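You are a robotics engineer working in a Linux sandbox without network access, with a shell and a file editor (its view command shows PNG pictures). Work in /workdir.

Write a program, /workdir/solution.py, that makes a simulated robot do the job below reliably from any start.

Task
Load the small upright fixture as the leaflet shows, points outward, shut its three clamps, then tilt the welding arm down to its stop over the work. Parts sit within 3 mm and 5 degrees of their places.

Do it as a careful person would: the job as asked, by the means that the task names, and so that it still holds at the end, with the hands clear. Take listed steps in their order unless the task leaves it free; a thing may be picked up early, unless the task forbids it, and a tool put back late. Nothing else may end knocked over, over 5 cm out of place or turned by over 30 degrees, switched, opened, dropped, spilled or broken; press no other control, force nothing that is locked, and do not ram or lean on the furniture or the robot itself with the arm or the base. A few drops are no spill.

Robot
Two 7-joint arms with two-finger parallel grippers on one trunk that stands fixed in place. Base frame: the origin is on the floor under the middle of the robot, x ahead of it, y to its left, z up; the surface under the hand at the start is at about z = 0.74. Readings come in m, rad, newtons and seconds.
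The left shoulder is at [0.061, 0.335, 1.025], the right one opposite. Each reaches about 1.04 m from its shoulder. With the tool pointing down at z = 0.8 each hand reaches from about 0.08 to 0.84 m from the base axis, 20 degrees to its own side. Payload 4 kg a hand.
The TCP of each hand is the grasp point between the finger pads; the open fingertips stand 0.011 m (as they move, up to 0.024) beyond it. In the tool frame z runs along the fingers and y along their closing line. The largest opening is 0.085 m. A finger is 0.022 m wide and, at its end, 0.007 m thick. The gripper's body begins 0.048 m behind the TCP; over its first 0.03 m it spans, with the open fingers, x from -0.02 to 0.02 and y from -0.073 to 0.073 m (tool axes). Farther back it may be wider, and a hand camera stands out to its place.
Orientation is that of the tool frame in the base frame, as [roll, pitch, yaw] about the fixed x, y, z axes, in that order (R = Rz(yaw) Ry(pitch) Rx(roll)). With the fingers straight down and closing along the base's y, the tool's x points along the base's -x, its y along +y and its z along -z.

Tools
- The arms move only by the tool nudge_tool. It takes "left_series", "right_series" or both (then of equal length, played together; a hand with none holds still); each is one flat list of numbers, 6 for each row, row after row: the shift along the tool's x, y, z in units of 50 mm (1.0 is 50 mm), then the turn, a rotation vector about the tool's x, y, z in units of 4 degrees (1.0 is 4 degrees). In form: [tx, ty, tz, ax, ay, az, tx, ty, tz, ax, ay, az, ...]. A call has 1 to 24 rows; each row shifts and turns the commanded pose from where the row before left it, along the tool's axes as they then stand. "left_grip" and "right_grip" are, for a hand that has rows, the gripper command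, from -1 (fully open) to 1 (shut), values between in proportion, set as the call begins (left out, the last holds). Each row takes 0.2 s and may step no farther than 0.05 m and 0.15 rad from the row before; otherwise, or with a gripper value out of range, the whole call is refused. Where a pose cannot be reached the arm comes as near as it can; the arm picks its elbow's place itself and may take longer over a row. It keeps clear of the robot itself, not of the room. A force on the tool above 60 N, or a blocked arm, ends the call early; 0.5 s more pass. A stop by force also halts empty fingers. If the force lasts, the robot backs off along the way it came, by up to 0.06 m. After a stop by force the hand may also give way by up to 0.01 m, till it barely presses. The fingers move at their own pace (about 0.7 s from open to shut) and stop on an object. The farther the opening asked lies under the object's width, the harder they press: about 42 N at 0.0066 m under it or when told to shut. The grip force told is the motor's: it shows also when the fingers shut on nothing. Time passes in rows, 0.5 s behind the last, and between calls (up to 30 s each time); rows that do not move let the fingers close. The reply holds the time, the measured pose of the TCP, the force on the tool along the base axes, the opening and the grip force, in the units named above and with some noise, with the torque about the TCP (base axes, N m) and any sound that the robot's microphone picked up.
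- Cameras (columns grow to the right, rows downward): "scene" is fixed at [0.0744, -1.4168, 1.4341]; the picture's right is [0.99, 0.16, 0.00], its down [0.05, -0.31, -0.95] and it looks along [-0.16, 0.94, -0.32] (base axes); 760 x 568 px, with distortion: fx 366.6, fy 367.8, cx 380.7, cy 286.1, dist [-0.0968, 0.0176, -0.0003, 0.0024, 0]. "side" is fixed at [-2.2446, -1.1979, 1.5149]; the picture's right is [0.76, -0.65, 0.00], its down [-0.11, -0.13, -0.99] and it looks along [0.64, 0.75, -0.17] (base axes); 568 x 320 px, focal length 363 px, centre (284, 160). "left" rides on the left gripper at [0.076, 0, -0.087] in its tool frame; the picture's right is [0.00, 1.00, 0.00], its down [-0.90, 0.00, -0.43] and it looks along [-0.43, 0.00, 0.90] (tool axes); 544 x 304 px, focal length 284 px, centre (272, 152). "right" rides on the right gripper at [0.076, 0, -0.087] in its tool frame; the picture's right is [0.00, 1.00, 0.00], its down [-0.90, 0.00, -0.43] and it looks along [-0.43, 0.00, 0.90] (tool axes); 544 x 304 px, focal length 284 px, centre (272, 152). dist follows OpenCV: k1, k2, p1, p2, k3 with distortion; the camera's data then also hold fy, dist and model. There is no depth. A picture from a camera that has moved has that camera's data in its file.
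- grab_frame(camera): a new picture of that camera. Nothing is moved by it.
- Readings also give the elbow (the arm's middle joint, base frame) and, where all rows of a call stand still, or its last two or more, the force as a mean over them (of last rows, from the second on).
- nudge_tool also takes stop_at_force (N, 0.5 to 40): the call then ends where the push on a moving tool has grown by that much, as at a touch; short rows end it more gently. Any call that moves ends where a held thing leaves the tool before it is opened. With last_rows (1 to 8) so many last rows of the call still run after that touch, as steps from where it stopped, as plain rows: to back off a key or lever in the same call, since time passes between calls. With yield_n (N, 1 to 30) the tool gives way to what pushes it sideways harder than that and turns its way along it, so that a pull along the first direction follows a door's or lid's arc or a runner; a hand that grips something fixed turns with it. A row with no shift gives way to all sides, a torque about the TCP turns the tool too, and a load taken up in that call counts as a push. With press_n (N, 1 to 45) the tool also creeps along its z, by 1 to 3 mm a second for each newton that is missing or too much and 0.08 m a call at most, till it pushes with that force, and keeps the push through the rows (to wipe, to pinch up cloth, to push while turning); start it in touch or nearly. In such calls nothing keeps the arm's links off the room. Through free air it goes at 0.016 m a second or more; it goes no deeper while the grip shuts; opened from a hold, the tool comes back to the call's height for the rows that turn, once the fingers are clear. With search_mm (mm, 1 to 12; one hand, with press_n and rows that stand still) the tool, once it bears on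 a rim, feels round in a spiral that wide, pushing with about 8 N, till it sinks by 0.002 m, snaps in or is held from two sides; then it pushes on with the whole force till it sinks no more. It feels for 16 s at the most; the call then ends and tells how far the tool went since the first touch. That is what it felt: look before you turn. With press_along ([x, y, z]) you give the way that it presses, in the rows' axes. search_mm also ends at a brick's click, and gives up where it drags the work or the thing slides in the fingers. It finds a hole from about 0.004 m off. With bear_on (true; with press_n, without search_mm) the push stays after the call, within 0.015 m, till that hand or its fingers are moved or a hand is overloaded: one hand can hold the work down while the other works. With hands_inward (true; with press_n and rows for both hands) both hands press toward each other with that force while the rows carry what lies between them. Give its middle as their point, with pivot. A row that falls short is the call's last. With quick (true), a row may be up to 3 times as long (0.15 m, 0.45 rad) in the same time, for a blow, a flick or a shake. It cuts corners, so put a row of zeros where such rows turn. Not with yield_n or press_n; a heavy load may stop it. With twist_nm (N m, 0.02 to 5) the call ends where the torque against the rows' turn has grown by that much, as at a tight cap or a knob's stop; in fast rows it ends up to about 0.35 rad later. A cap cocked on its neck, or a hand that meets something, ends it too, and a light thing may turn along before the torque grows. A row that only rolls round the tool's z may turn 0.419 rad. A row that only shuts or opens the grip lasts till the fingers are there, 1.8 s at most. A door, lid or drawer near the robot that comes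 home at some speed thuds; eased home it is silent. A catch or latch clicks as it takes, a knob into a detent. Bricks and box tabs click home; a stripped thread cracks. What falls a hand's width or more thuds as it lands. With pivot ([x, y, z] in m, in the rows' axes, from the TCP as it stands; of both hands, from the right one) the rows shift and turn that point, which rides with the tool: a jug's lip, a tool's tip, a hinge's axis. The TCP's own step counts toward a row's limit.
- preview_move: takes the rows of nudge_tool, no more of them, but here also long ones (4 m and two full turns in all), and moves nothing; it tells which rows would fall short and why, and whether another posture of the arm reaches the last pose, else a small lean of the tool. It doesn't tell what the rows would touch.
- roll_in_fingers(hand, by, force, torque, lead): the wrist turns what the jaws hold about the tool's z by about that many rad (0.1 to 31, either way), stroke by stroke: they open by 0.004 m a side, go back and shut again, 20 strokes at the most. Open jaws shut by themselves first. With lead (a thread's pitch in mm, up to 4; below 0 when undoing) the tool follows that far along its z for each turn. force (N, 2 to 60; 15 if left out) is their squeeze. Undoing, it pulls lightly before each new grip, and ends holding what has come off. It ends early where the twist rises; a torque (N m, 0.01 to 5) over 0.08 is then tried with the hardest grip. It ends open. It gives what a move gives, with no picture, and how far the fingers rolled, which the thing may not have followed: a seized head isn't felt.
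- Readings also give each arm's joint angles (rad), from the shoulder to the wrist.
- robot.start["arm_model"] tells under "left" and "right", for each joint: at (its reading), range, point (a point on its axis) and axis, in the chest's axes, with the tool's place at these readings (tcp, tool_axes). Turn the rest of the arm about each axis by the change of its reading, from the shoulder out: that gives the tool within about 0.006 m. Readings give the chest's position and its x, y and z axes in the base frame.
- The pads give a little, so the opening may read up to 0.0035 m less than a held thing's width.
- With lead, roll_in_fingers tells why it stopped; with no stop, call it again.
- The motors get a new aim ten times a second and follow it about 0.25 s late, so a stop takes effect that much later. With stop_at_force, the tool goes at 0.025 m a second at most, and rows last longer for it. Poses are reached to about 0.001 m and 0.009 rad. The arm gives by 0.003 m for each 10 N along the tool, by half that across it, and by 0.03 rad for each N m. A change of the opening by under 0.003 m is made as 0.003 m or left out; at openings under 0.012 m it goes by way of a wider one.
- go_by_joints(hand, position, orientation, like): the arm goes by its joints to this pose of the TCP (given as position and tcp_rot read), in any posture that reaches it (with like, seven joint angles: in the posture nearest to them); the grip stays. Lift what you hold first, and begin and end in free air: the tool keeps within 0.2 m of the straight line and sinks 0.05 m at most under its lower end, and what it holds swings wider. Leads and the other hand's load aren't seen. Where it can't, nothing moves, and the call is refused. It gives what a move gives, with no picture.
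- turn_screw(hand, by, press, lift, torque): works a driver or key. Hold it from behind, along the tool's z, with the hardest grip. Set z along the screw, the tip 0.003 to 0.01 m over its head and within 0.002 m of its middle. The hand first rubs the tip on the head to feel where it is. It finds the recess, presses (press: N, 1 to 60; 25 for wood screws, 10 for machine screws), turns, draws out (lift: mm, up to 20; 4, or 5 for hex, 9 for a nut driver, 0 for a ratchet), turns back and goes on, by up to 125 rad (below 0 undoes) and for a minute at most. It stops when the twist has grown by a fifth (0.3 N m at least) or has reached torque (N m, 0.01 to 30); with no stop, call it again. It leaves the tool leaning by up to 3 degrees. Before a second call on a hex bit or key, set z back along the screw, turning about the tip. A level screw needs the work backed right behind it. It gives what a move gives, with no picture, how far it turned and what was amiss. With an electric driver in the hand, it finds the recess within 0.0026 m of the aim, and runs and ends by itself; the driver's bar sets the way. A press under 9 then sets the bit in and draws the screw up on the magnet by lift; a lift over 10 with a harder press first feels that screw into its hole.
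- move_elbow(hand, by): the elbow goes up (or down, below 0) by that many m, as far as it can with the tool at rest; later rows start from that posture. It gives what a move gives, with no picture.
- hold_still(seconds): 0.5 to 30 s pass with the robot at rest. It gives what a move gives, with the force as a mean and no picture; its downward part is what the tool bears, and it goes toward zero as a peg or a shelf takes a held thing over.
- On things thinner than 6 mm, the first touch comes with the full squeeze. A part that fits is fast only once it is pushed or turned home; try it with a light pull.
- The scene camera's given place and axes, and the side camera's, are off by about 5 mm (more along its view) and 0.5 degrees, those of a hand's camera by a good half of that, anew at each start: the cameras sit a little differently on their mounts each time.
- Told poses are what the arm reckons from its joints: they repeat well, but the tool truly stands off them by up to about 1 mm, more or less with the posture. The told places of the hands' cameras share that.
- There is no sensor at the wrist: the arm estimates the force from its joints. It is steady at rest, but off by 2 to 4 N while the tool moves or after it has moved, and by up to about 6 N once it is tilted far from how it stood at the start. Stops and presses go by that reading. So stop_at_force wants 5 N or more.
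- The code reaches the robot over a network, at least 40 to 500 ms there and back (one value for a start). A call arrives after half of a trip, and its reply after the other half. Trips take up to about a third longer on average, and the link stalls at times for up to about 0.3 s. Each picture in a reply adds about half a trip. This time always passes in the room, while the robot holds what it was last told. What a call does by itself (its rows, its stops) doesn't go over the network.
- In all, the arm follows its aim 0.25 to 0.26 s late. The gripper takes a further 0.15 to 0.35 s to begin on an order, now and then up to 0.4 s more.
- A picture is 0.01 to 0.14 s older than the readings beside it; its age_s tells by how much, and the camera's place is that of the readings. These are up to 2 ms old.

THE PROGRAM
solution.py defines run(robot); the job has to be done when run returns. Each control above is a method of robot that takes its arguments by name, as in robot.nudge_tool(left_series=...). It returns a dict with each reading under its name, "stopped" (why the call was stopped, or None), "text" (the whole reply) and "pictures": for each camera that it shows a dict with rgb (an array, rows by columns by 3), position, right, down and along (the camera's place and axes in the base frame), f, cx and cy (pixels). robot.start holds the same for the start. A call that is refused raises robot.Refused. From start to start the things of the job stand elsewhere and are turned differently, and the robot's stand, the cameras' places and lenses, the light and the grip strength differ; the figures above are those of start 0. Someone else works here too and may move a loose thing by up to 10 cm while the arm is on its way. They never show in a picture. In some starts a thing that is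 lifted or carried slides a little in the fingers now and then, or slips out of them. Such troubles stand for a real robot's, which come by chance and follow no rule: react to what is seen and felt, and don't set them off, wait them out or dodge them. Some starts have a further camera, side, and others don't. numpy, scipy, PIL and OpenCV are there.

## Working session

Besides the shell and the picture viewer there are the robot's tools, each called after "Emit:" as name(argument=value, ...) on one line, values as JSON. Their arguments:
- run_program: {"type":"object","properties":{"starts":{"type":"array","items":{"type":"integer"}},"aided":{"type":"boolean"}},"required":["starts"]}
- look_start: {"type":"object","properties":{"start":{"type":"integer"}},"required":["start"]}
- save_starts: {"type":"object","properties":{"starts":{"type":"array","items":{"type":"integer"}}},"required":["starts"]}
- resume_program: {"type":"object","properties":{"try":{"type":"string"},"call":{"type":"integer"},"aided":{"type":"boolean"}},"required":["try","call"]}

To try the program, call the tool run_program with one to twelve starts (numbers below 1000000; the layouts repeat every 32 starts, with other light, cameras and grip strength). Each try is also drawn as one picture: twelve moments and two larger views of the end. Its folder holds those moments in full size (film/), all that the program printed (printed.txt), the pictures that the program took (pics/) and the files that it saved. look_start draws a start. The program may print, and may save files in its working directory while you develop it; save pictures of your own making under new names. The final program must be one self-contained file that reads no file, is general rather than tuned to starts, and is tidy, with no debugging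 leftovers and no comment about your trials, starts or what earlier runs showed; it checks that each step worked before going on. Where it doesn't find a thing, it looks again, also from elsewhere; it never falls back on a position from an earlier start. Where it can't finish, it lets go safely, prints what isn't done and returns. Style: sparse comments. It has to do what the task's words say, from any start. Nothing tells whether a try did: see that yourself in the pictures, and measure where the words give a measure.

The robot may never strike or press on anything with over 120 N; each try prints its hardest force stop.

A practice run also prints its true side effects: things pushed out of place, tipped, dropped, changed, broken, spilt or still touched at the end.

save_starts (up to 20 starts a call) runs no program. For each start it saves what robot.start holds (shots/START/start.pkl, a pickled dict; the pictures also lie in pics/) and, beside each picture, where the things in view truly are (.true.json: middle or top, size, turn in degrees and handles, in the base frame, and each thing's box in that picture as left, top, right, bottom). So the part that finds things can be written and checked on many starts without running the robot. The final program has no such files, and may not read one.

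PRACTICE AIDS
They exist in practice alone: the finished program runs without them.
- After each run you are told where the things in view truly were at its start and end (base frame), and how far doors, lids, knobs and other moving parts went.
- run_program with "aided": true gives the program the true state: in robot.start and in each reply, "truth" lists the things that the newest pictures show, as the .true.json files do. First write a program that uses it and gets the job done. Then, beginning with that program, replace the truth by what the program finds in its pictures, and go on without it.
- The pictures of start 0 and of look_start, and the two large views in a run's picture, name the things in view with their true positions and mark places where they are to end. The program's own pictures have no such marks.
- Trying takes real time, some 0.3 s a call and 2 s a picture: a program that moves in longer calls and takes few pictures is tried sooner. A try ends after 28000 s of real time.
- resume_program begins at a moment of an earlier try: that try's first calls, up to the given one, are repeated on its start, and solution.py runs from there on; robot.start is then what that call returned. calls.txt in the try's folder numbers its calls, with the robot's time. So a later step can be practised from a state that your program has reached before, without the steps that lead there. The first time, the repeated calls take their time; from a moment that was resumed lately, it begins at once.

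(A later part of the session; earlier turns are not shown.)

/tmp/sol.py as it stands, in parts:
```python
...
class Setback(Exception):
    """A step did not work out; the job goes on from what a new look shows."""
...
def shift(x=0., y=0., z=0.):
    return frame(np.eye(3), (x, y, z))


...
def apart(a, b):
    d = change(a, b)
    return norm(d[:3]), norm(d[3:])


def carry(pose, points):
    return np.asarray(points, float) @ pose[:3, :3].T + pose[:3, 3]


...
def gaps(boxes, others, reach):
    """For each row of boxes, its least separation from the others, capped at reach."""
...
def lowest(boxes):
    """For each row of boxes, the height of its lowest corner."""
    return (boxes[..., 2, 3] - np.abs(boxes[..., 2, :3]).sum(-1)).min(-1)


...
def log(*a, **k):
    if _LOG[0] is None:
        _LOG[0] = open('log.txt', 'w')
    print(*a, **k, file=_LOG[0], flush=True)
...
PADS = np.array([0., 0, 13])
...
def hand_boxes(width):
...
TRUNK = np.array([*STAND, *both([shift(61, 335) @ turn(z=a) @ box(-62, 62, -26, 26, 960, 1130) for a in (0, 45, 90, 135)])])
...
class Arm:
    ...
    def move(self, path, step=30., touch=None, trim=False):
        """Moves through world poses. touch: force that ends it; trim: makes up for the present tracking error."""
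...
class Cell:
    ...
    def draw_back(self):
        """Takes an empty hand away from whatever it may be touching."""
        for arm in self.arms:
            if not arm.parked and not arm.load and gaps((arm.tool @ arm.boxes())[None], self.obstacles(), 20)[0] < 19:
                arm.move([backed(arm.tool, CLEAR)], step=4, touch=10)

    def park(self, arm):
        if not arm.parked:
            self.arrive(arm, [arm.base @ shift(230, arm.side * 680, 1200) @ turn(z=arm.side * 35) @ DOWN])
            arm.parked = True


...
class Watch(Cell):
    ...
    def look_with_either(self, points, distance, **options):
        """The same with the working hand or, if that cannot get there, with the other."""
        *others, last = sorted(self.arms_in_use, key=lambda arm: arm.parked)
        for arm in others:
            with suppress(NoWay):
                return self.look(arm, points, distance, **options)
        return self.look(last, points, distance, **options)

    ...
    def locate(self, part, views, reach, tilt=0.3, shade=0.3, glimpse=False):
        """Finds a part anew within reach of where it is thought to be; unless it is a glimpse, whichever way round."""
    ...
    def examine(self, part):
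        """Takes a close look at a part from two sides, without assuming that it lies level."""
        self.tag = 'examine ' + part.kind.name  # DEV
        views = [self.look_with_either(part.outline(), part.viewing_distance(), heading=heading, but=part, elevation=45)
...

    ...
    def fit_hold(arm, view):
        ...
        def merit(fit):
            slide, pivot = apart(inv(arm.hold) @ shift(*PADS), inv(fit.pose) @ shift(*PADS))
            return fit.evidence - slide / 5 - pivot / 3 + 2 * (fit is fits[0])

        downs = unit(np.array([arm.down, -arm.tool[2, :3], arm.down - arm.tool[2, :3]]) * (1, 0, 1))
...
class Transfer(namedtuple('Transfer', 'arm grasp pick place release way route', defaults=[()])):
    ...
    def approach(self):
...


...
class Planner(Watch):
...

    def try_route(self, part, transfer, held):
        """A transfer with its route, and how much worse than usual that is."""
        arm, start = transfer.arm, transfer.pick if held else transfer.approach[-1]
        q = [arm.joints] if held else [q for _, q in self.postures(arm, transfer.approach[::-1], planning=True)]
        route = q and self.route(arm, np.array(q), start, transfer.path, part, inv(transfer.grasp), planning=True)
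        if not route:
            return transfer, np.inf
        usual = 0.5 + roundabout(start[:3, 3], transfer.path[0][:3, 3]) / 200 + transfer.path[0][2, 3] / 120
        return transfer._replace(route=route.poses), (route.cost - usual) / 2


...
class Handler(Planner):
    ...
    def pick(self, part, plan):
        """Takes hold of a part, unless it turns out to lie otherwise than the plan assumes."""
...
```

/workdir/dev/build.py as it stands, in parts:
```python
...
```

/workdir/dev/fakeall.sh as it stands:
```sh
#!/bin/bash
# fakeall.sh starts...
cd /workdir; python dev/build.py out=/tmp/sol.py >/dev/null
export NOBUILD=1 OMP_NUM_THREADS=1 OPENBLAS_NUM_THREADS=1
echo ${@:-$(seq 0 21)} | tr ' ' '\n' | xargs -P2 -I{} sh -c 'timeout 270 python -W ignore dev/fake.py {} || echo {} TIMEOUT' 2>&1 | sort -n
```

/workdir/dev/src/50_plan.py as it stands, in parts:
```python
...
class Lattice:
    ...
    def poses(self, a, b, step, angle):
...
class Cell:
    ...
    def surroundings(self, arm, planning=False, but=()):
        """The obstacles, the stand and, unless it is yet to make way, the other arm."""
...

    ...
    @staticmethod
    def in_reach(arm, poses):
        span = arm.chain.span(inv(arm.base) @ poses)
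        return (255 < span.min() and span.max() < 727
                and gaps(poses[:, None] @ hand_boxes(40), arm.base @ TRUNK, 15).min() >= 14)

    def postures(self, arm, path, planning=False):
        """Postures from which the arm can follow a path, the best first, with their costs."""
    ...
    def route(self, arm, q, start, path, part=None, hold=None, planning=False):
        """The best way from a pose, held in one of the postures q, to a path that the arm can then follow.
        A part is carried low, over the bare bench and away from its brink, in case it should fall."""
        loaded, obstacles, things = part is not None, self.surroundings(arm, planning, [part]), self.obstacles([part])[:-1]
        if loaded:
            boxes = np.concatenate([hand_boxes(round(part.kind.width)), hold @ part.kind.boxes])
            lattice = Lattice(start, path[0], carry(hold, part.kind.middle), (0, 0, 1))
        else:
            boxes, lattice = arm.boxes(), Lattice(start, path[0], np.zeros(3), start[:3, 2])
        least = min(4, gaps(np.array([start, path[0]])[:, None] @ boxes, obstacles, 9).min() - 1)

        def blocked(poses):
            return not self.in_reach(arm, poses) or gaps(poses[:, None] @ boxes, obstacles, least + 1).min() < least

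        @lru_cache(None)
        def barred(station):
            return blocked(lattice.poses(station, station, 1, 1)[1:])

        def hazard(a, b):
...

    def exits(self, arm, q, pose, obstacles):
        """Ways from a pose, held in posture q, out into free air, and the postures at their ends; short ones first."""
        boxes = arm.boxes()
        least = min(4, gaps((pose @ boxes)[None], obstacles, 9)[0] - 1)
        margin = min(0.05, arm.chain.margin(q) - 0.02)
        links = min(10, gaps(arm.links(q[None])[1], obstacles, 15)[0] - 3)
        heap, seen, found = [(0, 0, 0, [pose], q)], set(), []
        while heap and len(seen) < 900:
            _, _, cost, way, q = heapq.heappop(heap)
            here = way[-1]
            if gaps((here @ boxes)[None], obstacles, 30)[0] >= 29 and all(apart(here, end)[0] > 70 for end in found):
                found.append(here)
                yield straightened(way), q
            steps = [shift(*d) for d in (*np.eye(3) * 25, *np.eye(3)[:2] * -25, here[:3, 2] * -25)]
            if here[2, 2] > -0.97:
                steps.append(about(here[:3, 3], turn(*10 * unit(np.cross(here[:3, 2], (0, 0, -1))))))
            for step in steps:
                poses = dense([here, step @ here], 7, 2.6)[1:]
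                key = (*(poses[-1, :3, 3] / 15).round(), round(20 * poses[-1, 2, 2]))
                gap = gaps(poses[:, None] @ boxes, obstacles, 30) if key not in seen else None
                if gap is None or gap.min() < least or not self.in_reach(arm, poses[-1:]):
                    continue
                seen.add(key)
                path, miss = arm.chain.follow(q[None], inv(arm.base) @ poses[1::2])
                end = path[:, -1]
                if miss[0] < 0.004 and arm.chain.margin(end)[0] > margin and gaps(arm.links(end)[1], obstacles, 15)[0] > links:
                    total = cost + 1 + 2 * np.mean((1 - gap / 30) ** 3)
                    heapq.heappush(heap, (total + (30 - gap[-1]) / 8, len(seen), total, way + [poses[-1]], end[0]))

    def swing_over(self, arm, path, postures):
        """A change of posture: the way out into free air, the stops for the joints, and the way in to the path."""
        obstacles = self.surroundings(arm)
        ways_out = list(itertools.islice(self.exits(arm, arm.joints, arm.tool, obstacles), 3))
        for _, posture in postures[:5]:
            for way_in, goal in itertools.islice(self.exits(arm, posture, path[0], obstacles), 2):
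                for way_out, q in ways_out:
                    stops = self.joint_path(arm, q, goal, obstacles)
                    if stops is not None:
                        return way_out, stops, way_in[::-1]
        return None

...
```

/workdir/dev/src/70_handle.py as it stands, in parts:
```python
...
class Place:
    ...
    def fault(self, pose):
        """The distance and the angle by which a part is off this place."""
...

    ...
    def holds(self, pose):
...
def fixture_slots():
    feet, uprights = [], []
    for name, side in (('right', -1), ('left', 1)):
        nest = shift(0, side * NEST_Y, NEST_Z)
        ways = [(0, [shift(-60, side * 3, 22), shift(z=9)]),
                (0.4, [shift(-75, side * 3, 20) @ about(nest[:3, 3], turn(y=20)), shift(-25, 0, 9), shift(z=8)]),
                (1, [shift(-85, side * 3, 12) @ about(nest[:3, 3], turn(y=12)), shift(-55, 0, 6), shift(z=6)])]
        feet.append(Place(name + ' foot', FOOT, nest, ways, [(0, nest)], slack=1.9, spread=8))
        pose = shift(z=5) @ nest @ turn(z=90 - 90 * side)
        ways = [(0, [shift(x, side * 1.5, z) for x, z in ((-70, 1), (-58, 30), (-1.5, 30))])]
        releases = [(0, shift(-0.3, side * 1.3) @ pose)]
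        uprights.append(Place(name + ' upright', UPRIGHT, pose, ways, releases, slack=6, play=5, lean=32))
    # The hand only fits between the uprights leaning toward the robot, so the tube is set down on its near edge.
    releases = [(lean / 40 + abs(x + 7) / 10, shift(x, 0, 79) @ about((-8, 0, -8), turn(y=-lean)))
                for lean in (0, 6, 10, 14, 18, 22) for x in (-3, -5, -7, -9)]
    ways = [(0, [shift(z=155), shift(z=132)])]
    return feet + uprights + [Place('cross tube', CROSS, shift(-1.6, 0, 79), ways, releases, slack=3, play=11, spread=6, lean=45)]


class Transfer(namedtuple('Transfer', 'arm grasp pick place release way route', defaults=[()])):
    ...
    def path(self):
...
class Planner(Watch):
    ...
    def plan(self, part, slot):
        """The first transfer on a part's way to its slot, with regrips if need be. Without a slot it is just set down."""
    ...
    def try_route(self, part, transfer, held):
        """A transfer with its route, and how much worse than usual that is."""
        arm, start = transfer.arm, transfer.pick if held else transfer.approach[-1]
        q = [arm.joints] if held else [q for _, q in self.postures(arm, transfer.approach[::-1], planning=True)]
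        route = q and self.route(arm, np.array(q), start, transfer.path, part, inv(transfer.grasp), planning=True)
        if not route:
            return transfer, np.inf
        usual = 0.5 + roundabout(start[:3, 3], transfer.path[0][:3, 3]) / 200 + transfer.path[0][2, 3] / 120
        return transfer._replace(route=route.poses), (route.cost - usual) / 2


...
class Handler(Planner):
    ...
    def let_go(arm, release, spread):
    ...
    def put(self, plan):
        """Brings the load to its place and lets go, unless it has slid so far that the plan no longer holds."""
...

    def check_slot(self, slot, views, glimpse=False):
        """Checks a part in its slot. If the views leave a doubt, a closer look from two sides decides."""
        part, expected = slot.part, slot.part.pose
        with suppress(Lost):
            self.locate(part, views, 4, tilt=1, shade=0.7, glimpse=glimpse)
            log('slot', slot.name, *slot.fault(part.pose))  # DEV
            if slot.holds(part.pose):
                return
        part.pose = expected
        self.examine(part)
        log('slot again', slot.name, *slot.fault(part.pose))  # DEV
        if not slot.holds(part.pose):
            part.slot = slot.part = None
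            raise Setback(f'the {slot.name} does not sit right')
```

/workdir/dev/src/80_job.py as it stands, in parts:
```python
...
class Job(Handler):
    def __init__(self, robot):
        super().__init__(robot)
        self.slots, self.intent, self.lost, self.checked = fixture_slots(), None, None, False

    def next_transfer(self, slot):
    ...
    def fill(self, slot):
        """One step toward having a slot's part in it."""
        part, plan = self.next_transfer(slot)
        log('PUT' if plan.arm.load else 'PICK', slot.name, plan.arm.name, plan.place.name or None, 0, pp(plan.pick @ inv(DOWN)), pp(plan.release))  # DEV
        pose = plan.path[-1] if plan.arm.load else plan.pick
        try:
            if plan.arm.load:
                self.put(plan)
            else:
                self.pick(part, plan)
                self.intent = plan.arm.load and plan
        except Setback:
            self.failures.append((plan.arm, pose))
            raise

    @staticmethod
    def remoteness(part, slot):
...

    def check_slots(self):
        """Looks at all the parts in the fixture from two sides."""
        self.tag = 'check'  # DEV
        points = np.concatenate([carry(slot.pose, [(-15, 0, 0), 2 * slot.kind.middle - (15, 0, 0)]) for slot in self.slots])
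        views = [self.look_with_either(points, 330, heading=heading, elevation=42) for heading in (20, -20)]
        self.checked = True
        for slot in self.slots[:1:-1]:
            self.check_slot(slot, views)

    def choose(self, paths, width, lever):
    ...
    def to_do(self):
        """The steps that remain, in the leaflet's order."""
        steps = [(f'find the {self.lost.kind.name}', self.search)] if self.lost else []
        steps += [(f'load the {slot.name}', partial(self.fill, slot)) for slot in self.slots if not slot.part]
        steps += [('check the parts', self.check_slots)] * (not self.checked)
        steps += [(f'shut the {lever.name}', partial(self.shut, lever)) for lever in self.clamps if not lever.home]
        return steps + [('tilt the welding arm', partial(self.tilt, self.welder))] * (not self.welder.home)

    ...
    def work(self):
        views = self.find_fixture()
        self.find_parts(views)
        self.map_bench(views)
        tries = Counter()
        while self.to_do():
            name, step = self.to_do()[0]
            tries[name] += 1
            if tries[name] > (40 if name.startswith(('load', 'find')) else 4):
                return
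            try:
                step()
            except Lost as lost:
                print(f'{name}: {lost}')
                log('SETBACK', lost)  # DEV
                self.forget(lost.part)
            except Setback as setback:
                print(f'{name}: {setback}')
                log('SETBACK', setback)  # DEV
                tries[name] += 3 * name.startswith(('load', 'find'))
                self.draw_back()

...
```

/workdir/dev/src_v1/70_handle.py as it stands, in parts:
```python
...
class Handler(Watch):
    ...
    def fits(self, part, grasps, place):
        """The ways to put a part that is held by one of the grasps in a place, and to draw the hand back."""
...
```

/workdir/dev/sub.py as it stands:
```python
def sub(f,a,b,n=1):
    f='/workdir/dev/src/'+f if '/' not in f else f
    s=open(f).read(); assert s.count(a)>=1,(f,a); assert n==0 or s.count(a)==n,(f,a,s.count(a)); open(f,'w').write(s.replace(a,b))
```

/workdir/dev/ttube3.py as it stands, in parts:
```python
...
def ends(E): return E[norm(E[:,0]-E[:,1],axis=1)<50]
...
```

```bash
cd /workdir && export OMP_NUM_THREADS=1 OPENBLAS_NUM_THREADS=1 && python - <<'E'
import sys; sys.path.insert(0,'dev')
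from sub import sub
sub('50_plan.py','''    def in_reach(arm, poses):
        span = arm.chain.span(inv(arm.base) @ poses)
        return (255 < span.min() and span.max() < 727
                and gaps(poses[:, None] @ hand_boxes(40), arm.base @ TRUNK, 15).min() >= 14)
''','''    def in_reach(arm, poses, spare=0):
        span = arm.chain.span(inv(arm.base) @ poses)
        return (254 + spare / 3 < span.min() and span.max() < 728 - spare / 3
                and gaps(poses[:, None] @ hand_boxes(40), arm.base @ TRUNK, 20).min() >= 11 + spare)
''')
sub('50_plan.py','''            return not self.in_reach(arm, poses) or gaps(''','''            return not self.in_reach(arm, poses, spare) or gaps(''')
sub('50_plan.py','''        least = min(4, gaps(np.array([start, path[0]])[:, None] @ boxes, obstacles, 9).min() - 1)
''','''        ends = np.array([start, path[0]])
        least, spare = min(4, gaps(ends[:, None] @ boxes, obstacles, 9).min() - 1), 5 * self.in_reach(arm, ends, 5)
''')
sub('50_plan.py','''    def exits(self, arm, q, pose, obstacles):
        """Ways from a pose, held in posture q, out into free air, and the postures at their ends; short ones first."""
        boxes = arm.boxes()
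''','''    def exits(self, arm, q, pose, obstacles, boxes):
        """Ways for the hand's boxes from a pose, held in posture q, out into free air, with the postures at their ends."""
''')
sub('50_plan.py','''        obstacles = self.surroundings(arm)
        ways_out = list(itertools.islice(self.exits(arm, arm.joints, arm.tool, obstacles), 3))
        for _, posture in postures[:5]:
            for way_in, goal in itertools.islice(self.exits(arm, posture, path[0], obstacles), 2):''','''        obstacles, boxes = self.surroundings(arm), arm.boxes()
        ways_out = list(itertools.islice(self.exits(arm, arm.joints, arm.tool, obstacles, boxes), 3))
        for _, posture in postures[:5]:
            for way_in, goal in itertools.islice(self.exits(arm, posture, path[0], obstacles, boxes), 2):''')
sub('70_handle.py','''        route = q and self.route(''','''        if q and not held and not any(self.exits(arm, q[0], start, self.surroundings(arm, True, [part]), hand_boxes(40))):
            return transfer, np.inf
        route = q and self.route(''')
sub('80_job.py','''        except Setback:
            self.failures.append((plan.arm, pose))
            raise
''','''        except Setback as setback:
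            self.failures += [(plan.arm, pose)] * (4 if isinstance(setback, NoWay) else 1)
            raise
''')
E
grep -n "exits(" dev/src/*.py dev/*.py | cut -c1-150; (timeout 2000 dev/fakeall.sh > /tmp/fa.txt 2>&1 &) ; sleep 2; cat dev/src/40_see.py
```

```text
dev/src/50_plan.py:227:    def exits(self, arm, q, pose, obstacles, boxes):
dev/src/50_plan.py:258:        ways_out = list(itertools.islice(self.exits(arm, arm.joints, arm.tool, obstacles, boxes), 3))
dev/src/50_plan.py:260:            for way_in, goal in itertools.islice(self.exits(arm, posture, path[0], obstacles, boxes), 2):
dev/src/70_handle.py:266:        if q and not held and not any(self.exits(arm, q[0], start, self.surroundings(arm, True, [part]), hand_boxes(40))):
# ---------------------------------------------------------------- pictures

class View:
    """A hand camera's picture. 'nudge' corrects its place for the arm's error in this very posture."""

    def __init__(self, arm, picture):
        self.arm, self.told, self.nudge = arm, camera_pose(picture), np.zeros(6)
        self.focal, self.centre = picture['f'], np.array([picture['cx'], picture['cy']]) - 0.5
        rgb = picture['rgb'].astype(np.float32)
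        self.size = rgb.shape[1::-1]
        self.usable = ~hand_mask(round(arm.width), self.size, self.focal, tuple(arm.mount.round(2).ravel()))
        r, g, b = np.moveaxis(np.log(cv2.GaussianBlur(rgb, (0, 0), 0.8) + 6), 2, 0)
        self.warm, self.pink, self.light = r - b, r - 2 * g + b, g
        r, g, b = np.moveaxis(np.sqrt(rgb + 4), 2, 0) * 18
        self.channels = np.dstack([(r + g + b) / 3, r - b, g - (r + b) / 2])

    @property
    def pose(self):
        return self.arm.mean_base @ self.told @ twist(self.nudge) @ self.arm.lens

    def project(self, points):
        """Pixels of points given in the camera's frame."""
        return points[..., :2] / np.maximum(points[..., 2:], 1) * self.focal + self.centre

    def within(self, pixels):
        """The same view with other pixels to go by."""
        view = copy(self)
        view.usable = pixels
        return view

    def cover(self, solids, grow=0):
        """The pixels that convex solids, given by their corners in the world, cover."""
        mask = np.zeros(self.size[::-1], np.uint8)
        to_camera = inv(self.pose)
        for corners in solids:
            points = carry(to_camera, corners)
            if points[:, 2].min() > 15:
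                cv2.fillConvexPoly(mask, cv2.convexHull((self.project(points) * 16).astype(np.int32)), 1, shift=4)
        return cv2.dilate(mask, np.ones((2 * grow + 1, 2 * grow + 1))) > 0

    def ground(self):
        """Where each pixel's ray meets the plane of the bench."""
        pixels = np.dstack(np.meshgrid(*map(np.arange, self.size)))
        rays = np.dstack([(pixels - self.centre) / self.focal, np.ones(self.size[::-1])]) @ self.pose[:3, :3].T
        return self.pose[:3, 3] + rays * self.pose[2, 3] / np.maximum(-rays[..., 2:], 1e-6)

    def flatten(self, image, grid, z):
        """An image laid onto the level plane at height z; zero where the picture doesn't reach."""
        points = carry(inv(self.pose), grid.level(z))
        pixels = self.project(points).clip(-9, 9999).astype(np.float32)
        return cv2.remap(image.astype(np.float32), pixels, None, cv2.INTER_LINEAR)

    def colour(self, name):
        yellow = np.minimum((-self.pink - 0.25) / 0.25, (self.warm - 0.75) / 0.3)
        red = np.minimum((self.pink - 0.4) / 0.3, (self.warm - 0.55) / 0.3)
        orange = np.minimum((self.warm - 1.1) / 0.3, (0.75 - np.abs(self.pink)) / 0.2)
        return dict(yellow=yellow, red=red, orange=orange)[name].clip(0, 1) * self.usable

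    def edge_samples(self, edges, to_camera, blockers):
        """Points on a body's visible edges, the edges' directions and slack; all, and the blockers, in its frame."""
        eye = inv(to_camera)[:3, 3]
        ends = carry(to_camera, edges[:, :2])
        counts = (norm(np.diff(self.project(ends), axis=1)[:, 0], axis=1) / 6).clip(0, 90).astype(int)
        counts *= showing(edges, eye) & (ends[..., 2].min(1) > 15)
        k, points = spread_over(edges, counts)
        pixels = self.project(carry(to_camera, points)).round().astype(int)
        keep = ((pixels > 4) & (pixels < np.array(self.size) - 5)).all(1)
        keep[keep] = self.usable[pixels[keep, 1], pixels[keep, 0]]
        if len(blockers):
            keep[keep] = ~hidden(points[keep], eye, blockers)
        return points[keep], unit(edges[k, 1] - edges[k, 0])[keep], edges[k, 4, 2][keep]

    def edge_pixels(self, points, ways, scale, reach, shade):
        """The picture's edges next to points in the camera's frame: their pixels, normals and weights."""
        pixels = self.project(points)
        tangents = unit(self.project(points + 0.1 * ways) - pixels)
        normals = tangents[:, ::-1] * (1, -1) * scale[:, None]
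        across, along = np.arange(-reach - 1, reach + 1.01, 0.25), np.linspace(-2.4, 2.4, 5)
        at = pixels[:, None, None] + across[:, None, None] * normals[:, None, None] + along[:, None] * tangents[:, None, None]
        strip = cv2.remap(self.channels, at.reshape(len(at), -1, 2).astype(np.float32), None, cv2.INTER_CUBIC,
                          borderMode=cv2.BORDER_REPLICATE).reshape(*at.shape[:3], 3).mean(2)
        slope, across = norm((strip[:, 4:] - strip[:, :-4]) * (shade, 1, 1), axis=2), across[2:-2]
        inner = slope[:, 1:-1]
        peaks = inner * ((inner >= slope[:, :-2]) & (inner > slope[:, 2:])) * np.exp(-1.2 * (across[1:-1] / reach) ** 2)
        best, rows = peaks.argmax(1) + 1, np.arange(len(at))
        a, b, c = (slope[rows, best + k] for k in (-1, 0, 1))
        offset = across[best] + (0.125 * (a - c) / np.minimum(a - 2 * b + c, -1e-6)).clip(-0.25, 0.25)
        return pixels + offset[:, None] * normals, normals / scale[:, None] ** 2, ((b - 2.5) / 9).clip(0, 1) * (peaks.max(1) > 0)

    @cached_property
    def edge_maps(self):
        """For eight directions, how near each pixel is to a clear edge across that direction."""
        smooth = cv2.GaussianBlur(self.channels, (0, 0), 0.7) * np.float32((0.7, 1, 1))
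        du, dv = (cv2.Sobel(smooth, -1, *order, scale=1 / 8) for order in ((1, 0), (0, 1)))
        ways = [(np.cos(a), np.sin(a)) for a in np.arange(8) * np.pi / 8]
        slopes, maps = [norm(du * c + dv * s, axis=2).astype(np.float32) for c, s in ways], []
        for slope, (c, s) in zip(slopes, ways):
            beside = [cv2.warpAffine(slope, np.array([[1, 0, k * c], [0, 1, k * s]]), self.size) for k in (-1, 1)]
            ridge = ((slope - 1.8) / 3.5).clip(0, 1) * (slope >= np.maximum(*beside)) * (slope > 0.9 * np.max(slopes, 0))
            maps.append(np.max([cv2.dilate(ridge, cv2.getStructuringElement(cv2.MORPH_ELLIPSE, (n, n))) * weight
                                for n, weight in ((3, 1), (5, 0.8), (7, 0.5), (9, 0.25))], 0))
        return np.array(maps)

    def scan(self, edges, poses):
        """For many poses of a body in the camera's frame: the weight of its edges that the picture bears out, and of all."""
        counts = np.clip(norm(edges[:, 0] - edges[:, 1], axis=1) // 7, 0, 8).astype(int)
        k, points = spread_over(edges, counts)
        ahead, weights = points + unit(edges[k, 1] - edges[k, 0]), 1 / (1 + 2 * edges[k, 4, 2] ** 2)
        sums = []
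        for batch in np.array_split(poses, 1 + len(poses) // 2000):
            eyes = -np.einsum('nji,nj->ni', batch[:, :3, :3], batch[:, :3, 3])
            n, p = np.nonzero(showing(edges, eyes[:, None])[:, k])
            pixels, next_to = (self.project((q @ batch[:, :3, :3].transpose(0, 2, 1))[n, p] + batch[n, :3, 3])
                               for q in (points, ahead))
            u, v = pixels.round().clip(0, np.array(self.size) - 1).astype(int).T
            weight = weights[p] * self.usable[v, u] * (np.abs(pixels - self.centre) < self.centre - 3).all(1)
            way = (np.arctan2(*(next_to - pixels).T[::-1]) * 8 / np.pi + 4).round().astype(int) % 8
            sums.append([np.bincount(n, w, len(batch)) for w in (weight * self.edge_maps[way, v, u], weight)])
        return np.concatenate(sums, 1)


def showing(edges, eye):
    facing = (edges[:, 2:4] * (eye - edges[:, 0])[..., None, :]).sum(-1) > 0
    return np.where(facing.all(-1), edges[:, 4, 1], facing.any(-1) * edges[:, 4, 0]) > 0


def spread_over(edges, counts):
    """So many points along each edge, and the edge of each."""
    k = np.repeat(np.arange(len(edges)), counts)
    along = (np.arange(len(k)) - np.repeat(np.cumsum(counts) - counts, counts) + 0.5) / counts[k]
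    return k, edges[k, 0] + along[:, None] * (edges[k, 1] - edges[k, 0])


def leaders(poses, scores, points, count, distance=4.):
    """The best scored poses that differ in where they put some points."""
    order, best = np.argsort(-scores)[:4000], []
    places = points @ poses[order, :3, :3].transpose(0, 2, 1) + poses[order, None, :3, 3]
    while len(order) and len(best) < count:
        best.append(poses[order[0]])
        far = norm(places - places[0], axis=2).max(1) > distance
        order, places = order[far], places[far]
    return best


@lru_cache(None)
def hand_mask(width, size, focal, mount):
    mount = np.reshape(mount, (4, 4))
    u, v = np.meshgrid(*[(np.arange(0, n, 4) + 2 - n / 2) / focal for n in size])
    rays = carry(mount, 300 * np.stack([u.ravel(), v.ravel(), np.ones(u.size)], 1))
    mask = hidden(rays, mount[:3, 3], hand_boxes(width)[:12], -2.5).reshape(u.shape).astype(np.uint8)
    return cv2.dilate(cv2.resize(mask, size, interpolation=cv2.INTER_NEAREST), np.ones((7, 7))) > 0


class Grid:
    def __init__(self, x0, x1, y0, y1, cell):
        self.origin, self.cell = np.array([x0, y0], float), cell
        self.points = np.moveaxis(np.mgrid[x0:x1:cell, y0:y1:cell], 0, 2).astype(float)
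        self.shape = self.points.shape[:2]

    def level(self, z):
        return np.dstack([self.points, np.full(self.shape, z)])

    def index(self, points):
        cells = ((np.asarray(points)[..., :2] - self.origin) / self.cell).round().astype(int)
        return tuple(np.moveaxis(cells.clip(0, np.array(self.shape) - 1), -1, 0))


class Sighting:
    """A body in a view. place(x) gives its pose in the camera's frame for the unknowns x."""

    def __init__(self, view, edges, place, blockers=(), shade=1.):
        self.view, self.edges, self.place = view, edges, place
        self.blockers, self.shade = blockers, shade
        self.count = self.weight = self.support = 0

    def measure(self, x, reach):
        pose = self.place(x)
        self.points, ways, slack = self.view.edge_samples(self.edges, pose, self.blockers)
        self.count, seen = len(self.points), carry(pose, self.points)
        self.scale = np.hypot(1, slack * self.view.focal / seen[:, 2])
        self.weight = np.sum(self.scale ** -2)
        if self.count:
            self.found = self.view.edge_pixels(seen, ways @ pose[:3, :3].T, self.scale, reach, self.shade)

    def misses(self, x):
        return ((self.view.project(carry(self.place(x), self.points)) - self.found[0]) * self.found[1]).sum(1)


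def align(sightings, spread, reaches, x=None):
    """Fits the unknowns, which are expected within spread of zero, to the pictures' edges."""
    spread = np.array(spread, float)
    x = np.zeros(len(spread)) if x is None else np.array(x, float)
    for reach in reaches:
        for sighting in sightings:
            sighting.measure(x, reach)
        seen = [s for s in sightings if s.count]
        if not seen:
            break
        weights = np.concatenate([s.found[2] for s in seen])
        miss = np.concatenate([s.misses(x) for s in seen])
        slopes = np.stack([np.concatenate([s.misses(x + 0.01 * e) for s in seen]) - miss for e in np.eye(len(x))], 1) / 0.01
        step = np.zeros(len(x))
        for softness in (0.5, 0.35, 0.25, 0.25):
            weighted = slopes.T * weights / (1 + ((miss + slopes @ step) / (softness * reach)) ** 2)
            step = -np.linalg.solve(weighted @ slopes + np.diag(spread ** -2), weighted @ miss + x / spread ** 2)
        x += step
        for s in seen:
            s.support = np.average(np.minimum(2 * s.found[2], 1) * (np.abs(s.misses(x)) < 0.9), weights=s.scale ** -2)
    return x


def support(sightings):
    return sum(s.support * s.weight for s in sightings) / max(1, sum(s.weight for s in sightings))


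class Match:
    """A fitted pose. support is the share of its edges that the pictures bear out; evidence also grows with their length."""

    def __init__(self, pose, sightings):
        self.pose, self.support, self.weight = pose, support(sightings), sum(s.weight for s in sightings)
        self.evidence = self.weight * (self.support - 0.5)


def spot_fixture(views, levers):
    """The fixture's likeliest pose in the world as it is assumed so far, and its score from 0 to 1."""
    grid, pad = Grid(-480, 560, -800, 800, 4), 45
    marks = [('yellow', carry(bar, (0, k, 0))[:2], 33, 1) for bar in BARS for k in (-0.6, 0, 0.6)]
    marks += [('yellow', (13, y), 84, 1) for y in (-20, 0, 20)] + [('yellow', (0, y), 33, -3) for y in (-NEST_Y, NEST_Y)]
    marks += [('yellow', (13, y), z, 1.5) for y in (-60, 60) for z in (140, 170)]
    marks += [('red', lever.grip(0)[:2], round(lever.grip(0)[2]), 4) for lever in levers] + [('orange', (125, 8), 293, 3)]
    layers = {}
    for colour, z in {(m[0], m[2]) for m in marks}:
        layer = np.max([view.flatten(view.colour(colour), grid, z) for view in views], 0)
        layers[colour, z] = cv2.GaussianBlur(cv2.dilate(layer, np.ones((3, 3))), (0, 0), 0.8)
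    best = (-1, None)
    for yaw in range(-90, 91, 3):
        score = 0
        for colour, point, z, weight in marks:
            i, j = pad + (turn(z=yaw)[:2, :2] @ point / grid.cell).round().astype(int)
            score = score + weight * layers[colour, z][i:i - 2 * pad, j:j - 2 * pad]
        i, j = np.unravel_index(score.argmax(), score.shape)
        if score[i, j] > best[0]:
            best = (score[i, j], shift(*grid.points[i + pad, j + pad]) @ turn(z=yaw))
    return best[1], best[0] / sum(m[3] for m in marks if m[3] > 0)
```

```bash
cd /workdir && python - <<'E'
import sys; sys.path.insert(0,'dev')
from sub import sub
sub('70_handle.py','''    def check_slot(self, slot, views, glimpse=False):
        """Checks a part in its slot. If the views leave a doubt, a closer look from two sides decides."""
        part, expected = slot.part, slot.part.pose
        with suppress(Lost):
            self.locate(part, views, 4, tilt=1, shade=0.7, glimpse=glimpse)
            log('slot', slot.name, *slot.fault(part.pose))  # DEV
            if slot.holds(part.pose):
                return
        part.pose = expected
        self.examine(part)
        log('slot again', slot.name, *slot.fault(part.pose))  # DEV
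        if not slot.holds(part.pose):
            part.slot = slot.part = None
            raise Setback(f'the {slot.name} does not sit right')
''','''    def sits(self, slot, views, glimpse=False):
        """Whether a slot's part sits right. If the views leave a doubt, a closer look from two sides decides."""
        part, expected = slot.part, slot.part.pose
        with suppress(Lost):
            self.locate(part, views, 4, tilt=1, shade=0.7, glimpse=glimpse)
            log('slot', slot.name, *slot.fault(part.pose))  # DEV
            if slot.holds(part.pose):
                return True
        part.pose = expected
        self.examine(part)
        log('slot again', slot.name, *slot.fault(part.pose))  # DEV
        return slot.holds(part.pose)

    def check_slot(self, slot, views, glimpse=False):
        if not self.sits(slot, views, glimpse):
            slot.part.slot = slot.part = None
            raise Setback(f'the {slot.name} does not sit right')
''')
sub('70_handle.py','shift(-0.3, side * 1.3) @ pose','shift(-0.3, side * 0.7) @ pose')
sub('80_job.py','''        self.slots, self.intent, self.lost, self.checked = fixture_slots(), None, None, False
''','''        self.slots, self.intent, self.lost = fixture_slots(), None, None
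        self.checked = self.clamped = False
''')
sub('80_job.py','''    def check_slots(self):
        """Looks at all the parts in the fixture from two sides."""
        self.tag = 'check'  # DEV
        points = np.concatenate([carry(slot.pose, [(-15, 0, 0), 2 * slot.kind.middle - (15, 0, 0)]) for slot in self.slots])
        views = [self.look_with_either(points, 330, heading=heading, elevation=42) for heading in (20, -20)]
        self.checked = True
        for slot in self.slots[:1:-1]:
            self.check_slot(slot, views)
''','''    def overview(self):
        """Views of all the parts in the fixture from two sides."""
        self.tag = 'check'  # DEV
        points = np.concatenate([carry(slot.pose, [(-15, 0, 0), 2 * slot.kind.middle - (15, 0, 0)]) for slot in self.slots])
        return [self.look_with_either(points, 330, heading=heading, elevation=42) for heading in (20, -20)]

    def check_loaded(self):
        views, self.checked = self.overview(), True
        for slot in self.slots[:1:-1]:
            self.check_slot(slot, views)

    def check_clamped(self):
        for slot in self.slots[2:]:
            slot.part.pose, slot.play = slot.pose, 4
        views = self.overview()
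        with suppress(Lost):
            self.clamped = all(self.sits(slot, views) for slot in self.slots[2:])
        if not self.clamped:
            raise Setback('a tube does not lie against its stop')
''')
sub('80_job.py','''        steps += [('check the parts', self.check_slots)] * (not self.checked)
        steps += [(f'shut the {lever.name}', partial(self.shut, lever)) for lever in self.clamps if not lever.home]
''','''        steps += [('check the loaded parts', self.check_loaded)] * (not self.checked)
        steps += [(f'shut the {lever.name}', partial(self.shut, lever)) for lever in self.clamps if not lever.home]
        steps += [('check the clamped parts', self.check_clamped)] * (not self.clamped)
''')
sub('80_job.py','''                        self.put(plan)
            with suppress(Setback):
                self.park(arm)
''','''                        self.put(plan)
            with suppress(Setback):
                if arm.load:
                    arm.move([shift(z=-5 - lowest(arm.load.boxes())) @ arm.tool], step=3, touch=7)
                    self.let_go(arm, arm.load.pose, 14)
                    self.draw_back()
            with suppress(Setback):
                self.park(arm)
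''')
E
sleep 500; cat /tmp/fa.txt
```

```text
(no output)
```

```bash
sleep 420; cat /tmp/fa.txt; ps aux | grep "fake.py" | grep -v grep | awk '{print $NF,$(NF-4),$(NF-5)}' | head
```

```text
0 parts 5 t=732 calls=315 swings=54 pics=65 cpu=71 r_ l> l_ l> l_ l_ l> l_ l> l> 
load the right upright: no way to the next pose
load the right upright: no way to the next pose
1 parts 5 t=725 calls=294 swings=57 pics=61 cpu=75 r_ l> l_ l> r_ r> l_ l> l> 
2 parts 5 t=660 calls=284 swings=15 pics=65 cpu=87 r_ r> r_ l> r_ r> r_ r> r_ r> 
3 parts 5 t=516 calls=217 swings=14 pics=52 cpu=45 l> r> l_ l> l_ l> l> 
4 parts 5 t=615 calls=260 swings=44 pics=58 cpu=52 l_ l> l> l_ l> l_ l> l> 
5 parts 5 t=631 calls=267 swings=24 pics=60 cpu=98 l> r_ r> l_ l> l_ l> l_ l> 
6 parts 5 t=601 calls=255 swings=32 pics=56 cpu=48 l> r_ r> l_ l> l_ l> l> 
7 parts 5 t=579 calls=236 swings=35 pics=53 cpu=111 l> l> l_ r> r_ r> r> 
8 parts 5 t=723 calls=321 swings=59 pics=64 cpu=81 r_ r> r> l_ l> l_ l_ l> l_ l> 
9 parts 5 t=606 calls=255 swings=28 pics=57 cpu=57 l> l> l_ l_ r> l_ l> l> 
10 parts 5 t=682 calls=283 swings=36 pics=60 cpu=72 l> r_ r> l_ l> l_ l> l_ l> 
11 parts 5 t=596 calls=251 swings=24 pics=58 cpu=61 l_ l> l> l_ l> l_ l> l> 
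12 parts 5 t=680 calls=274 swings=53 pics=56 cpu=96 l> l_ r> l_ l> l_ l> l> 
13 parts 5 t=527 calls=229 swings=10 pics=58 cpu=107 l> l_ l> l_ l> l_ l> l> 
14 parts 5 t=606 calls=255 swings=31 pics=56 cpu=46 l> r_ r> l_ l> l_ l> l> 
15 parts 5 t=541 calls=226 swings=31 pics=53 cpu=142 l> l> l_ l> l_ l> l> 
16 parts 5 t=726 calls=304 swings=46 pics=62 cpu=144 l> r_ r> l_ r> ! r> ! l_ l> l_ l> l> 
17 parts 5 t=670 calls=280 swings=56 pics=56 cpu=65 l> r_ r> l_ r> l_ l> l> 
18 parts 5 t=690 calls=287 swings=40 pics=61 cpu=116 r> r_ l> r_ r> r_ r> r_ r> 
19 parts 5 t=595 calls=248 swings=45 pics=52 cpu=58 l> r> l_ r> l_ l> l> 
20 parts 5 t=619 calls=251 swings=23 pics=56 cpu=60 l> r> l_ r> l_ l> l_ l> 
21 parts 5 t=635 calls=264 swings=33 pics=56 cpu=67 l> r_ r> r_ r> r_ r> r> 
```

```bash
cd /workdir && export OMP_NUM_THREADS=1 OPENBLAS_NUM_THREADS=1 && python - <<'E'
import sys; sys.path.insert(0,'dev')
from sub import sub
sub('70_handle.py','''        if q and not held and not any(self.exits(arm, q[0], start, self.surroundings(arm, True, [part]), hand_boxes(40))):
            return transfer, np.inf
''','''        if not held and not self.accessible(part, transfer):
            return transfer, np.inf
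''')
sub('70_handle.py','''    def try_route(self, part, transfer, held):''','''    def accessible(self, part, transfer):
        """Whether the open hand can come in from free air to a transfer's pick."""
        arm, obstacles = transfer.arm, self.surroundings(transfer.arm, True, [part])
        return any(any(self.exits(arm, q, transfer.approach[0], obstacles, hand_boxes(part.kind.width + 14)))
                   for _, q in self.postures(arm, transfer.approach, planning=True)[:2])

    def try_route(self, part, transfer, held):''')
E
python dev/build.py out=/tmp/sol.py; ls runs | tail -12; (NOBUILD=1 timeout 500 python -W ignore dev/fake.py 16 > /tmp/f16.txt 2>&1 & NOBUILD=1 timeout 550 python -W ignore dev/thold2.py runs/014_start* > /tmp/h0.txt 2>&1; wait); cat /tmp/f16.txt /tmp/h0.txt
```

```text
/tmp/sol.py 2266 lines
013_start12
013_start3
014_start0
014_start1
014_start10
014_start11
014_start2
014_start3
014_start4
014_start5
014_start8
014_start9
load the right upright: no way to the next pose
load the right upright: no way to the next pose
16 parts 5 t=732 calls=305 swings=46 pics=64 cpu=128 l> r_ r> l_ r> ! r> ! l_ l> l_ l> l> 
foot 81 rms 1.74 >2: 23 >3: 0 | slid 56 >2: 3 >4: 0
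cross 35 rms 2.54 >2: 14 >3: 5 | slid 24 >2: 19 >4: 8
uprigside 36 rms 2.12 >2: 15 >3: 4 | slid 20 >2: 8 >4: 8
uprig 53 rms 1.28 >2: 2 >3: 1 | slid 32 >2: 6 >4: 1
['0:33 uprigside [-0. -4. -3.]', '0:43 uprigside [ 3. -0. -3.]', '0:48 uprig [ 4. -0. -4.]', '0:53 cross [ 1. -2.  5.]', '0:54 cross [ 0. -3.  7.]', '10:23 uprigside [2. 2. 1.]', '11:24 uprigside [-1.  0. -3.]', '5:55 cross [0. 1. 4.]', '5:56 cross [ 1. -1.  5.]', '5:61 cross [ 1.  1. -4.]']
```

```bash
cd /workdir && export OMP_NUM_THREADS=1 OPENBLAS_NUM_THREADS=1 && python - <<'E'
import sys; sys.path.insert(0,'dev')
from sub import sub
sub('70_handle.py','''        arm, obstacles = transfer.arm, self.surroundings(transfer.arm, True, [part])
        return any(''','''        arm, lying = transfer.arm, transfer.pick @ inv(transfer.grasp) @ part.kind.boxes
        obstacles = np.r_[self.surroundings(arm, True, [part]), lying]
        return any(''')
sub('65_look.py','''            slide, pivot = apart(inv(arm.hold) @ shift(*PADS), inv(fit.pose) @ shift(*PADS))
            return fit.evidence - slide / 5 - pivot / 3 + 2 * (fit is fits[0])
''','''            slide = carry(fit.pose @ inv(arm.hold), PADS) - PADS
            sunk = max(0, *downs @ slide)
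            return fit.evidence - sunk / 5 - (slide @ slide - sunk ** 2) / 3 - apart(arm.hold, fit.pose)[1] / 3 + 2 * (fit is fits[0])
''')
E
python dev/build.py out=/tmp/sol.py; (NOBUILD=1 timeout 500 python -W ignore dev/fake.py 16 > /tmp/f16.txt 2>&1 & NOBUILD=1 timeout 550 python -W ignore dev/thold2.py runs/014_start* > /tmp/h1.txt 2>&1; wait); cat /tmp/f16.txt /tmp/h1.txt
```

```text
/tmp/sol.py 2268 lines
16 parts 5 t=684 calls=281 swings=53 pics=58 cpu=87 l> r_ r> l_ r> l_ l> l> 
foot 81 rms 1.74 >2: 23 >3: 0 | slid 56 >2: 2 >4: 0
cross 35 rms 1.76 >2: 11 >3: 1 | slid 24 >2: 20 >4: 7
uprigside 36 rms 2.04 >2: 14 >3: 3 | slid 20 >2: 8 >4: 8
uprig 53 rms 1.04 >2: 0 >3: 0 | slid 32 >2: 1 >4: 0
['0:33 uprigside [-0. -4. -3.]', '10:23 uprigside [2. 2. 1.]', '11:24 uprigside [-1.  0. -3.]', '5:61 cross [ 1.  1. -4.]']
```

```bash
cd /workdir && export OMP_NUM_THREADS=1 OPENBLAS_NUM_THREADS=1 && cat dev/slips.py dev/lg.sh; python dev/slips.py runs/014_start* 2>&1 | cut -c1-220 | head -70
```

```text
import sys,re
for d in sys.argv[1:]:
    L=[re.sub(r' +',' ',l).replace('[ ','[').replace(' ]',']') for l in open(d+'/log.txt')]
    for i,l in enumerate(L):
        if l.startswith('SETBACK') and 'slipped' in l:
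            j=max(k for k in range(i) if "_grip': 1.0" in L[k])
            print('==',d[-11:],l.strip()[8:], [x for x in L[:i] if x.startswith('PICK')][-1].split(' 0 ')[0])
            for x in L[j:i]:
                m=re.match(r" #(\d+) t=(\d+) cpu=\d+ nudge \{'\w+': (\d+)(.*?)\} -> (\[.*?\]) (\[.*?\]) w=(\S+) F=\[.*?\] (stopped in row \d+)?.*?(LOAD \[.*?\])?( \[|$)",x)
                if m: print('   ',m[1],'t',m[2],'rows',m[3],m[5],m[6],'w',m[7],m[8] or '','thud' if 'thud' in x else '')
                if x.startswith('hold'): print('    ',x.strip()[:90])
            for x in L[i:i+400]:
                if x.startswith('part '): print('   ->',x.strip()[:100]); break
#!/bin/bash
# lg.sh folder : condensed log
grep -vE "hold_ |^   shot|^register|   cand|grab |go_by|^   #.*nudge|   trial|   route|   swung|   fits|   hemmed|^clutter|^calibrate|^part " $1/log.txt | sed -E 's/ +/ /g; s/\[ /[/g; s/ \]/]/g' | cut -c1-${2:-170}
== /014_start1 the foot slipped out PICK right foot left right foot
    70 t 173 rows 5 [-89.8 -209.9 32.2] [0.1 45. 119.4] w 18.4  
    71 t 174 rows 4 [-90.2 -209.9 48.4] [0.1 45. 119.5] w 12.0  
== /014_start4 the foot slipped out PICK right foot left None
    37 t 112 rows 5 [-83.9 -218.1 30.7] [0.2 -0.2 11.9] w 18.4  
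    38 t 114 rows 4 [-84.4 -218.5 46.1] [0.2 -0.2 11.9] w 0.0 stopped in row 4 
   -> part foot [-83.3 -226. -0.] [0. 0. 12.9] ERR [-0.3 0. -0. -0.1 0.]
== /014_start4 the foot slipped out PICK right foot left None
    55 t 148 rows 5 [-82.9 -225.9 30.1] [-0.1 0.2 103.4] w 18.4  
    56 t 150 rows 4 [-83.9 -225.1 45.3] [-0.2 0.2 103.4] w 18.4  
     hold [0.28 -0.02 0.23] [0.15 0.03 -0.08] ERR [-0.7 -0.7 -0.3 0.4 0.]
    59 t 152 rows 4 [-83.4 -225.8 69.8] [-0. 0.6 120.5] w 0.0 stopped in row 4 
   -> part foot [-83.3 -227.2 -0.] [0. 0. 23.4] ERR [-0.3 -0.2 -0. 0.4 0.]
== /014_start4 the upright slipped out PICK right upright left right upright
    186 t 390 rows 5 [-18.8 222.9 161.3] [0.4 0.2 90.2] w 24.8  
    187 t 391 rows 3 [-19.4 223.5 176.6] [0.2 0.2 90.2] w 24.8  
     hold [0.4 -0.14 0.09] [0.15 -0.2 0.03] ERR [0.7 -0.7 -0. 0.2 0.]
    190 t 395 rows 10 [-68.2 169.9 201.1] [0.3 -0. 53.8] w 24.8  
    191 t 397 rows 12 [-94.1 140.7 201.7] [0.3 -0.2 34.3] w 6.4 stopped in row 7 
   -> part upright [-172.2 145.8 12.5] [-90. -90. 0.1] ERR [-91.2 83.7 -79.5 -36.9 0.]
== /014_start5 the foot slipped out PICK right foot left right foot
    45 t 138 rows 5 [-103. -69.8 31.] [-0.2 45.2 155.6] w 18.5  
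    46 t 139 rows 3 [-103. -69.2 44.6] [-0.4 45. 155.6] w 18.5  
     hold [-1.02 0.03 0.94] [0.22 0. -0.05] ERR [1. 1.1 -1. -0.1 0.]
    49 t 143 rows 4 [-105.3 -71.3 64.6] [0.4 45.3 168.] w 0.0 stopped in row 4 
   -> part foot [-94.4 -75.4 -0.] [-0. 0. 68.4] ERR [0.6 -0.4 -0. -0.6 0.]
== /014_start5 the upright slipped out PICK right upright left right upright
    201 t 462 rows 5 [109.3 238.6 161.6] [-0.2 -11.8 90.2] w 24.7  
    202 t 464 rows 4 [109.1 237.8 176.9] [-0.2 -11.7 90.2] w 24.7  
     hold [-0.31 0.03 0.15] [-0.04 -0.31 -0.02] ERR [1.3 0.1 -0.1 0.1 0.]
    205 t 472 rows 24 [-95.2 243.5 202.] [0.2 -12. 0.] w 24.7  
    206 t 482 rows 24 [-126. 8.2 201.9] [0.2 -11.9 -0.] w 24.7  
    207 t 484 rows 9 [-131.2 -30.5 203.4] [0.4 -12.1 -0.] w 5.2 stopped in row 5 
   -> part upright [-122.6 -11.8 0.6] [-0. -0. -169.4] ERR [-0.5 0.2 0.5 3.6 0.]
== /014_start8 the upright slipped out PICK right upright left right upright
    178 t 367 rows 5 [-31. 240.6 162.3] [-0.1 0.5 149.7] w 24.8  
    179 t 368 rows 4 [-30.8 239.7 178.] [0.2 -0.1 149.7] w 24.8  
     hold [0.61 0.13 -0.47] [-0.2 -0.14 0.04] ERR [0.1 -0.3 -0.4 0.7 1.]
    182 t 375 rows 24 [-100.4 137.9 202.3] [-0. 0.4 51.3] w 24.8  
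    183 t 377 rows 24 [-120.1 111.1 203.5] [-0.1 0.4 22.8] w 4.0 stopped in row 7 
   -> part upright [-174. 291.7 12.5] [90. 0. -0.2] ERR [-63.7 73.8 -79.5 -25.2 0.]
== /014_start9 the upright slipped out PICK right upright right right upright
    212 t 548 rows 5 [-90.3 -70.5 161.2] [-0.5 0.1 -150.7] w 25.2  
    213 t 549 rows 3 [-90.5 -70.9 175.5] [-0.5 0.1 -150.7] w 25.2  
     hold [-0.34 0.06 -0.04] [0.19 -0.34 -0.] ERR [-0.7 1.1 -0.8 0.3 1.]
    216 t 557 rows 24 [-99.7 -68.2 211.3] [0.4 -0.1 -46.9] w 0.0 stopped in row 23 
   -> part upright [-172.2 -81.6 12.5] [-89.2 90. -179.1] ERR [-187.1 -460.5 0.5 -94.9 90.]
```

```bash
cd /workdir && python dev/build.py
```

```text
/workdir/solution.py 2268 lines
```

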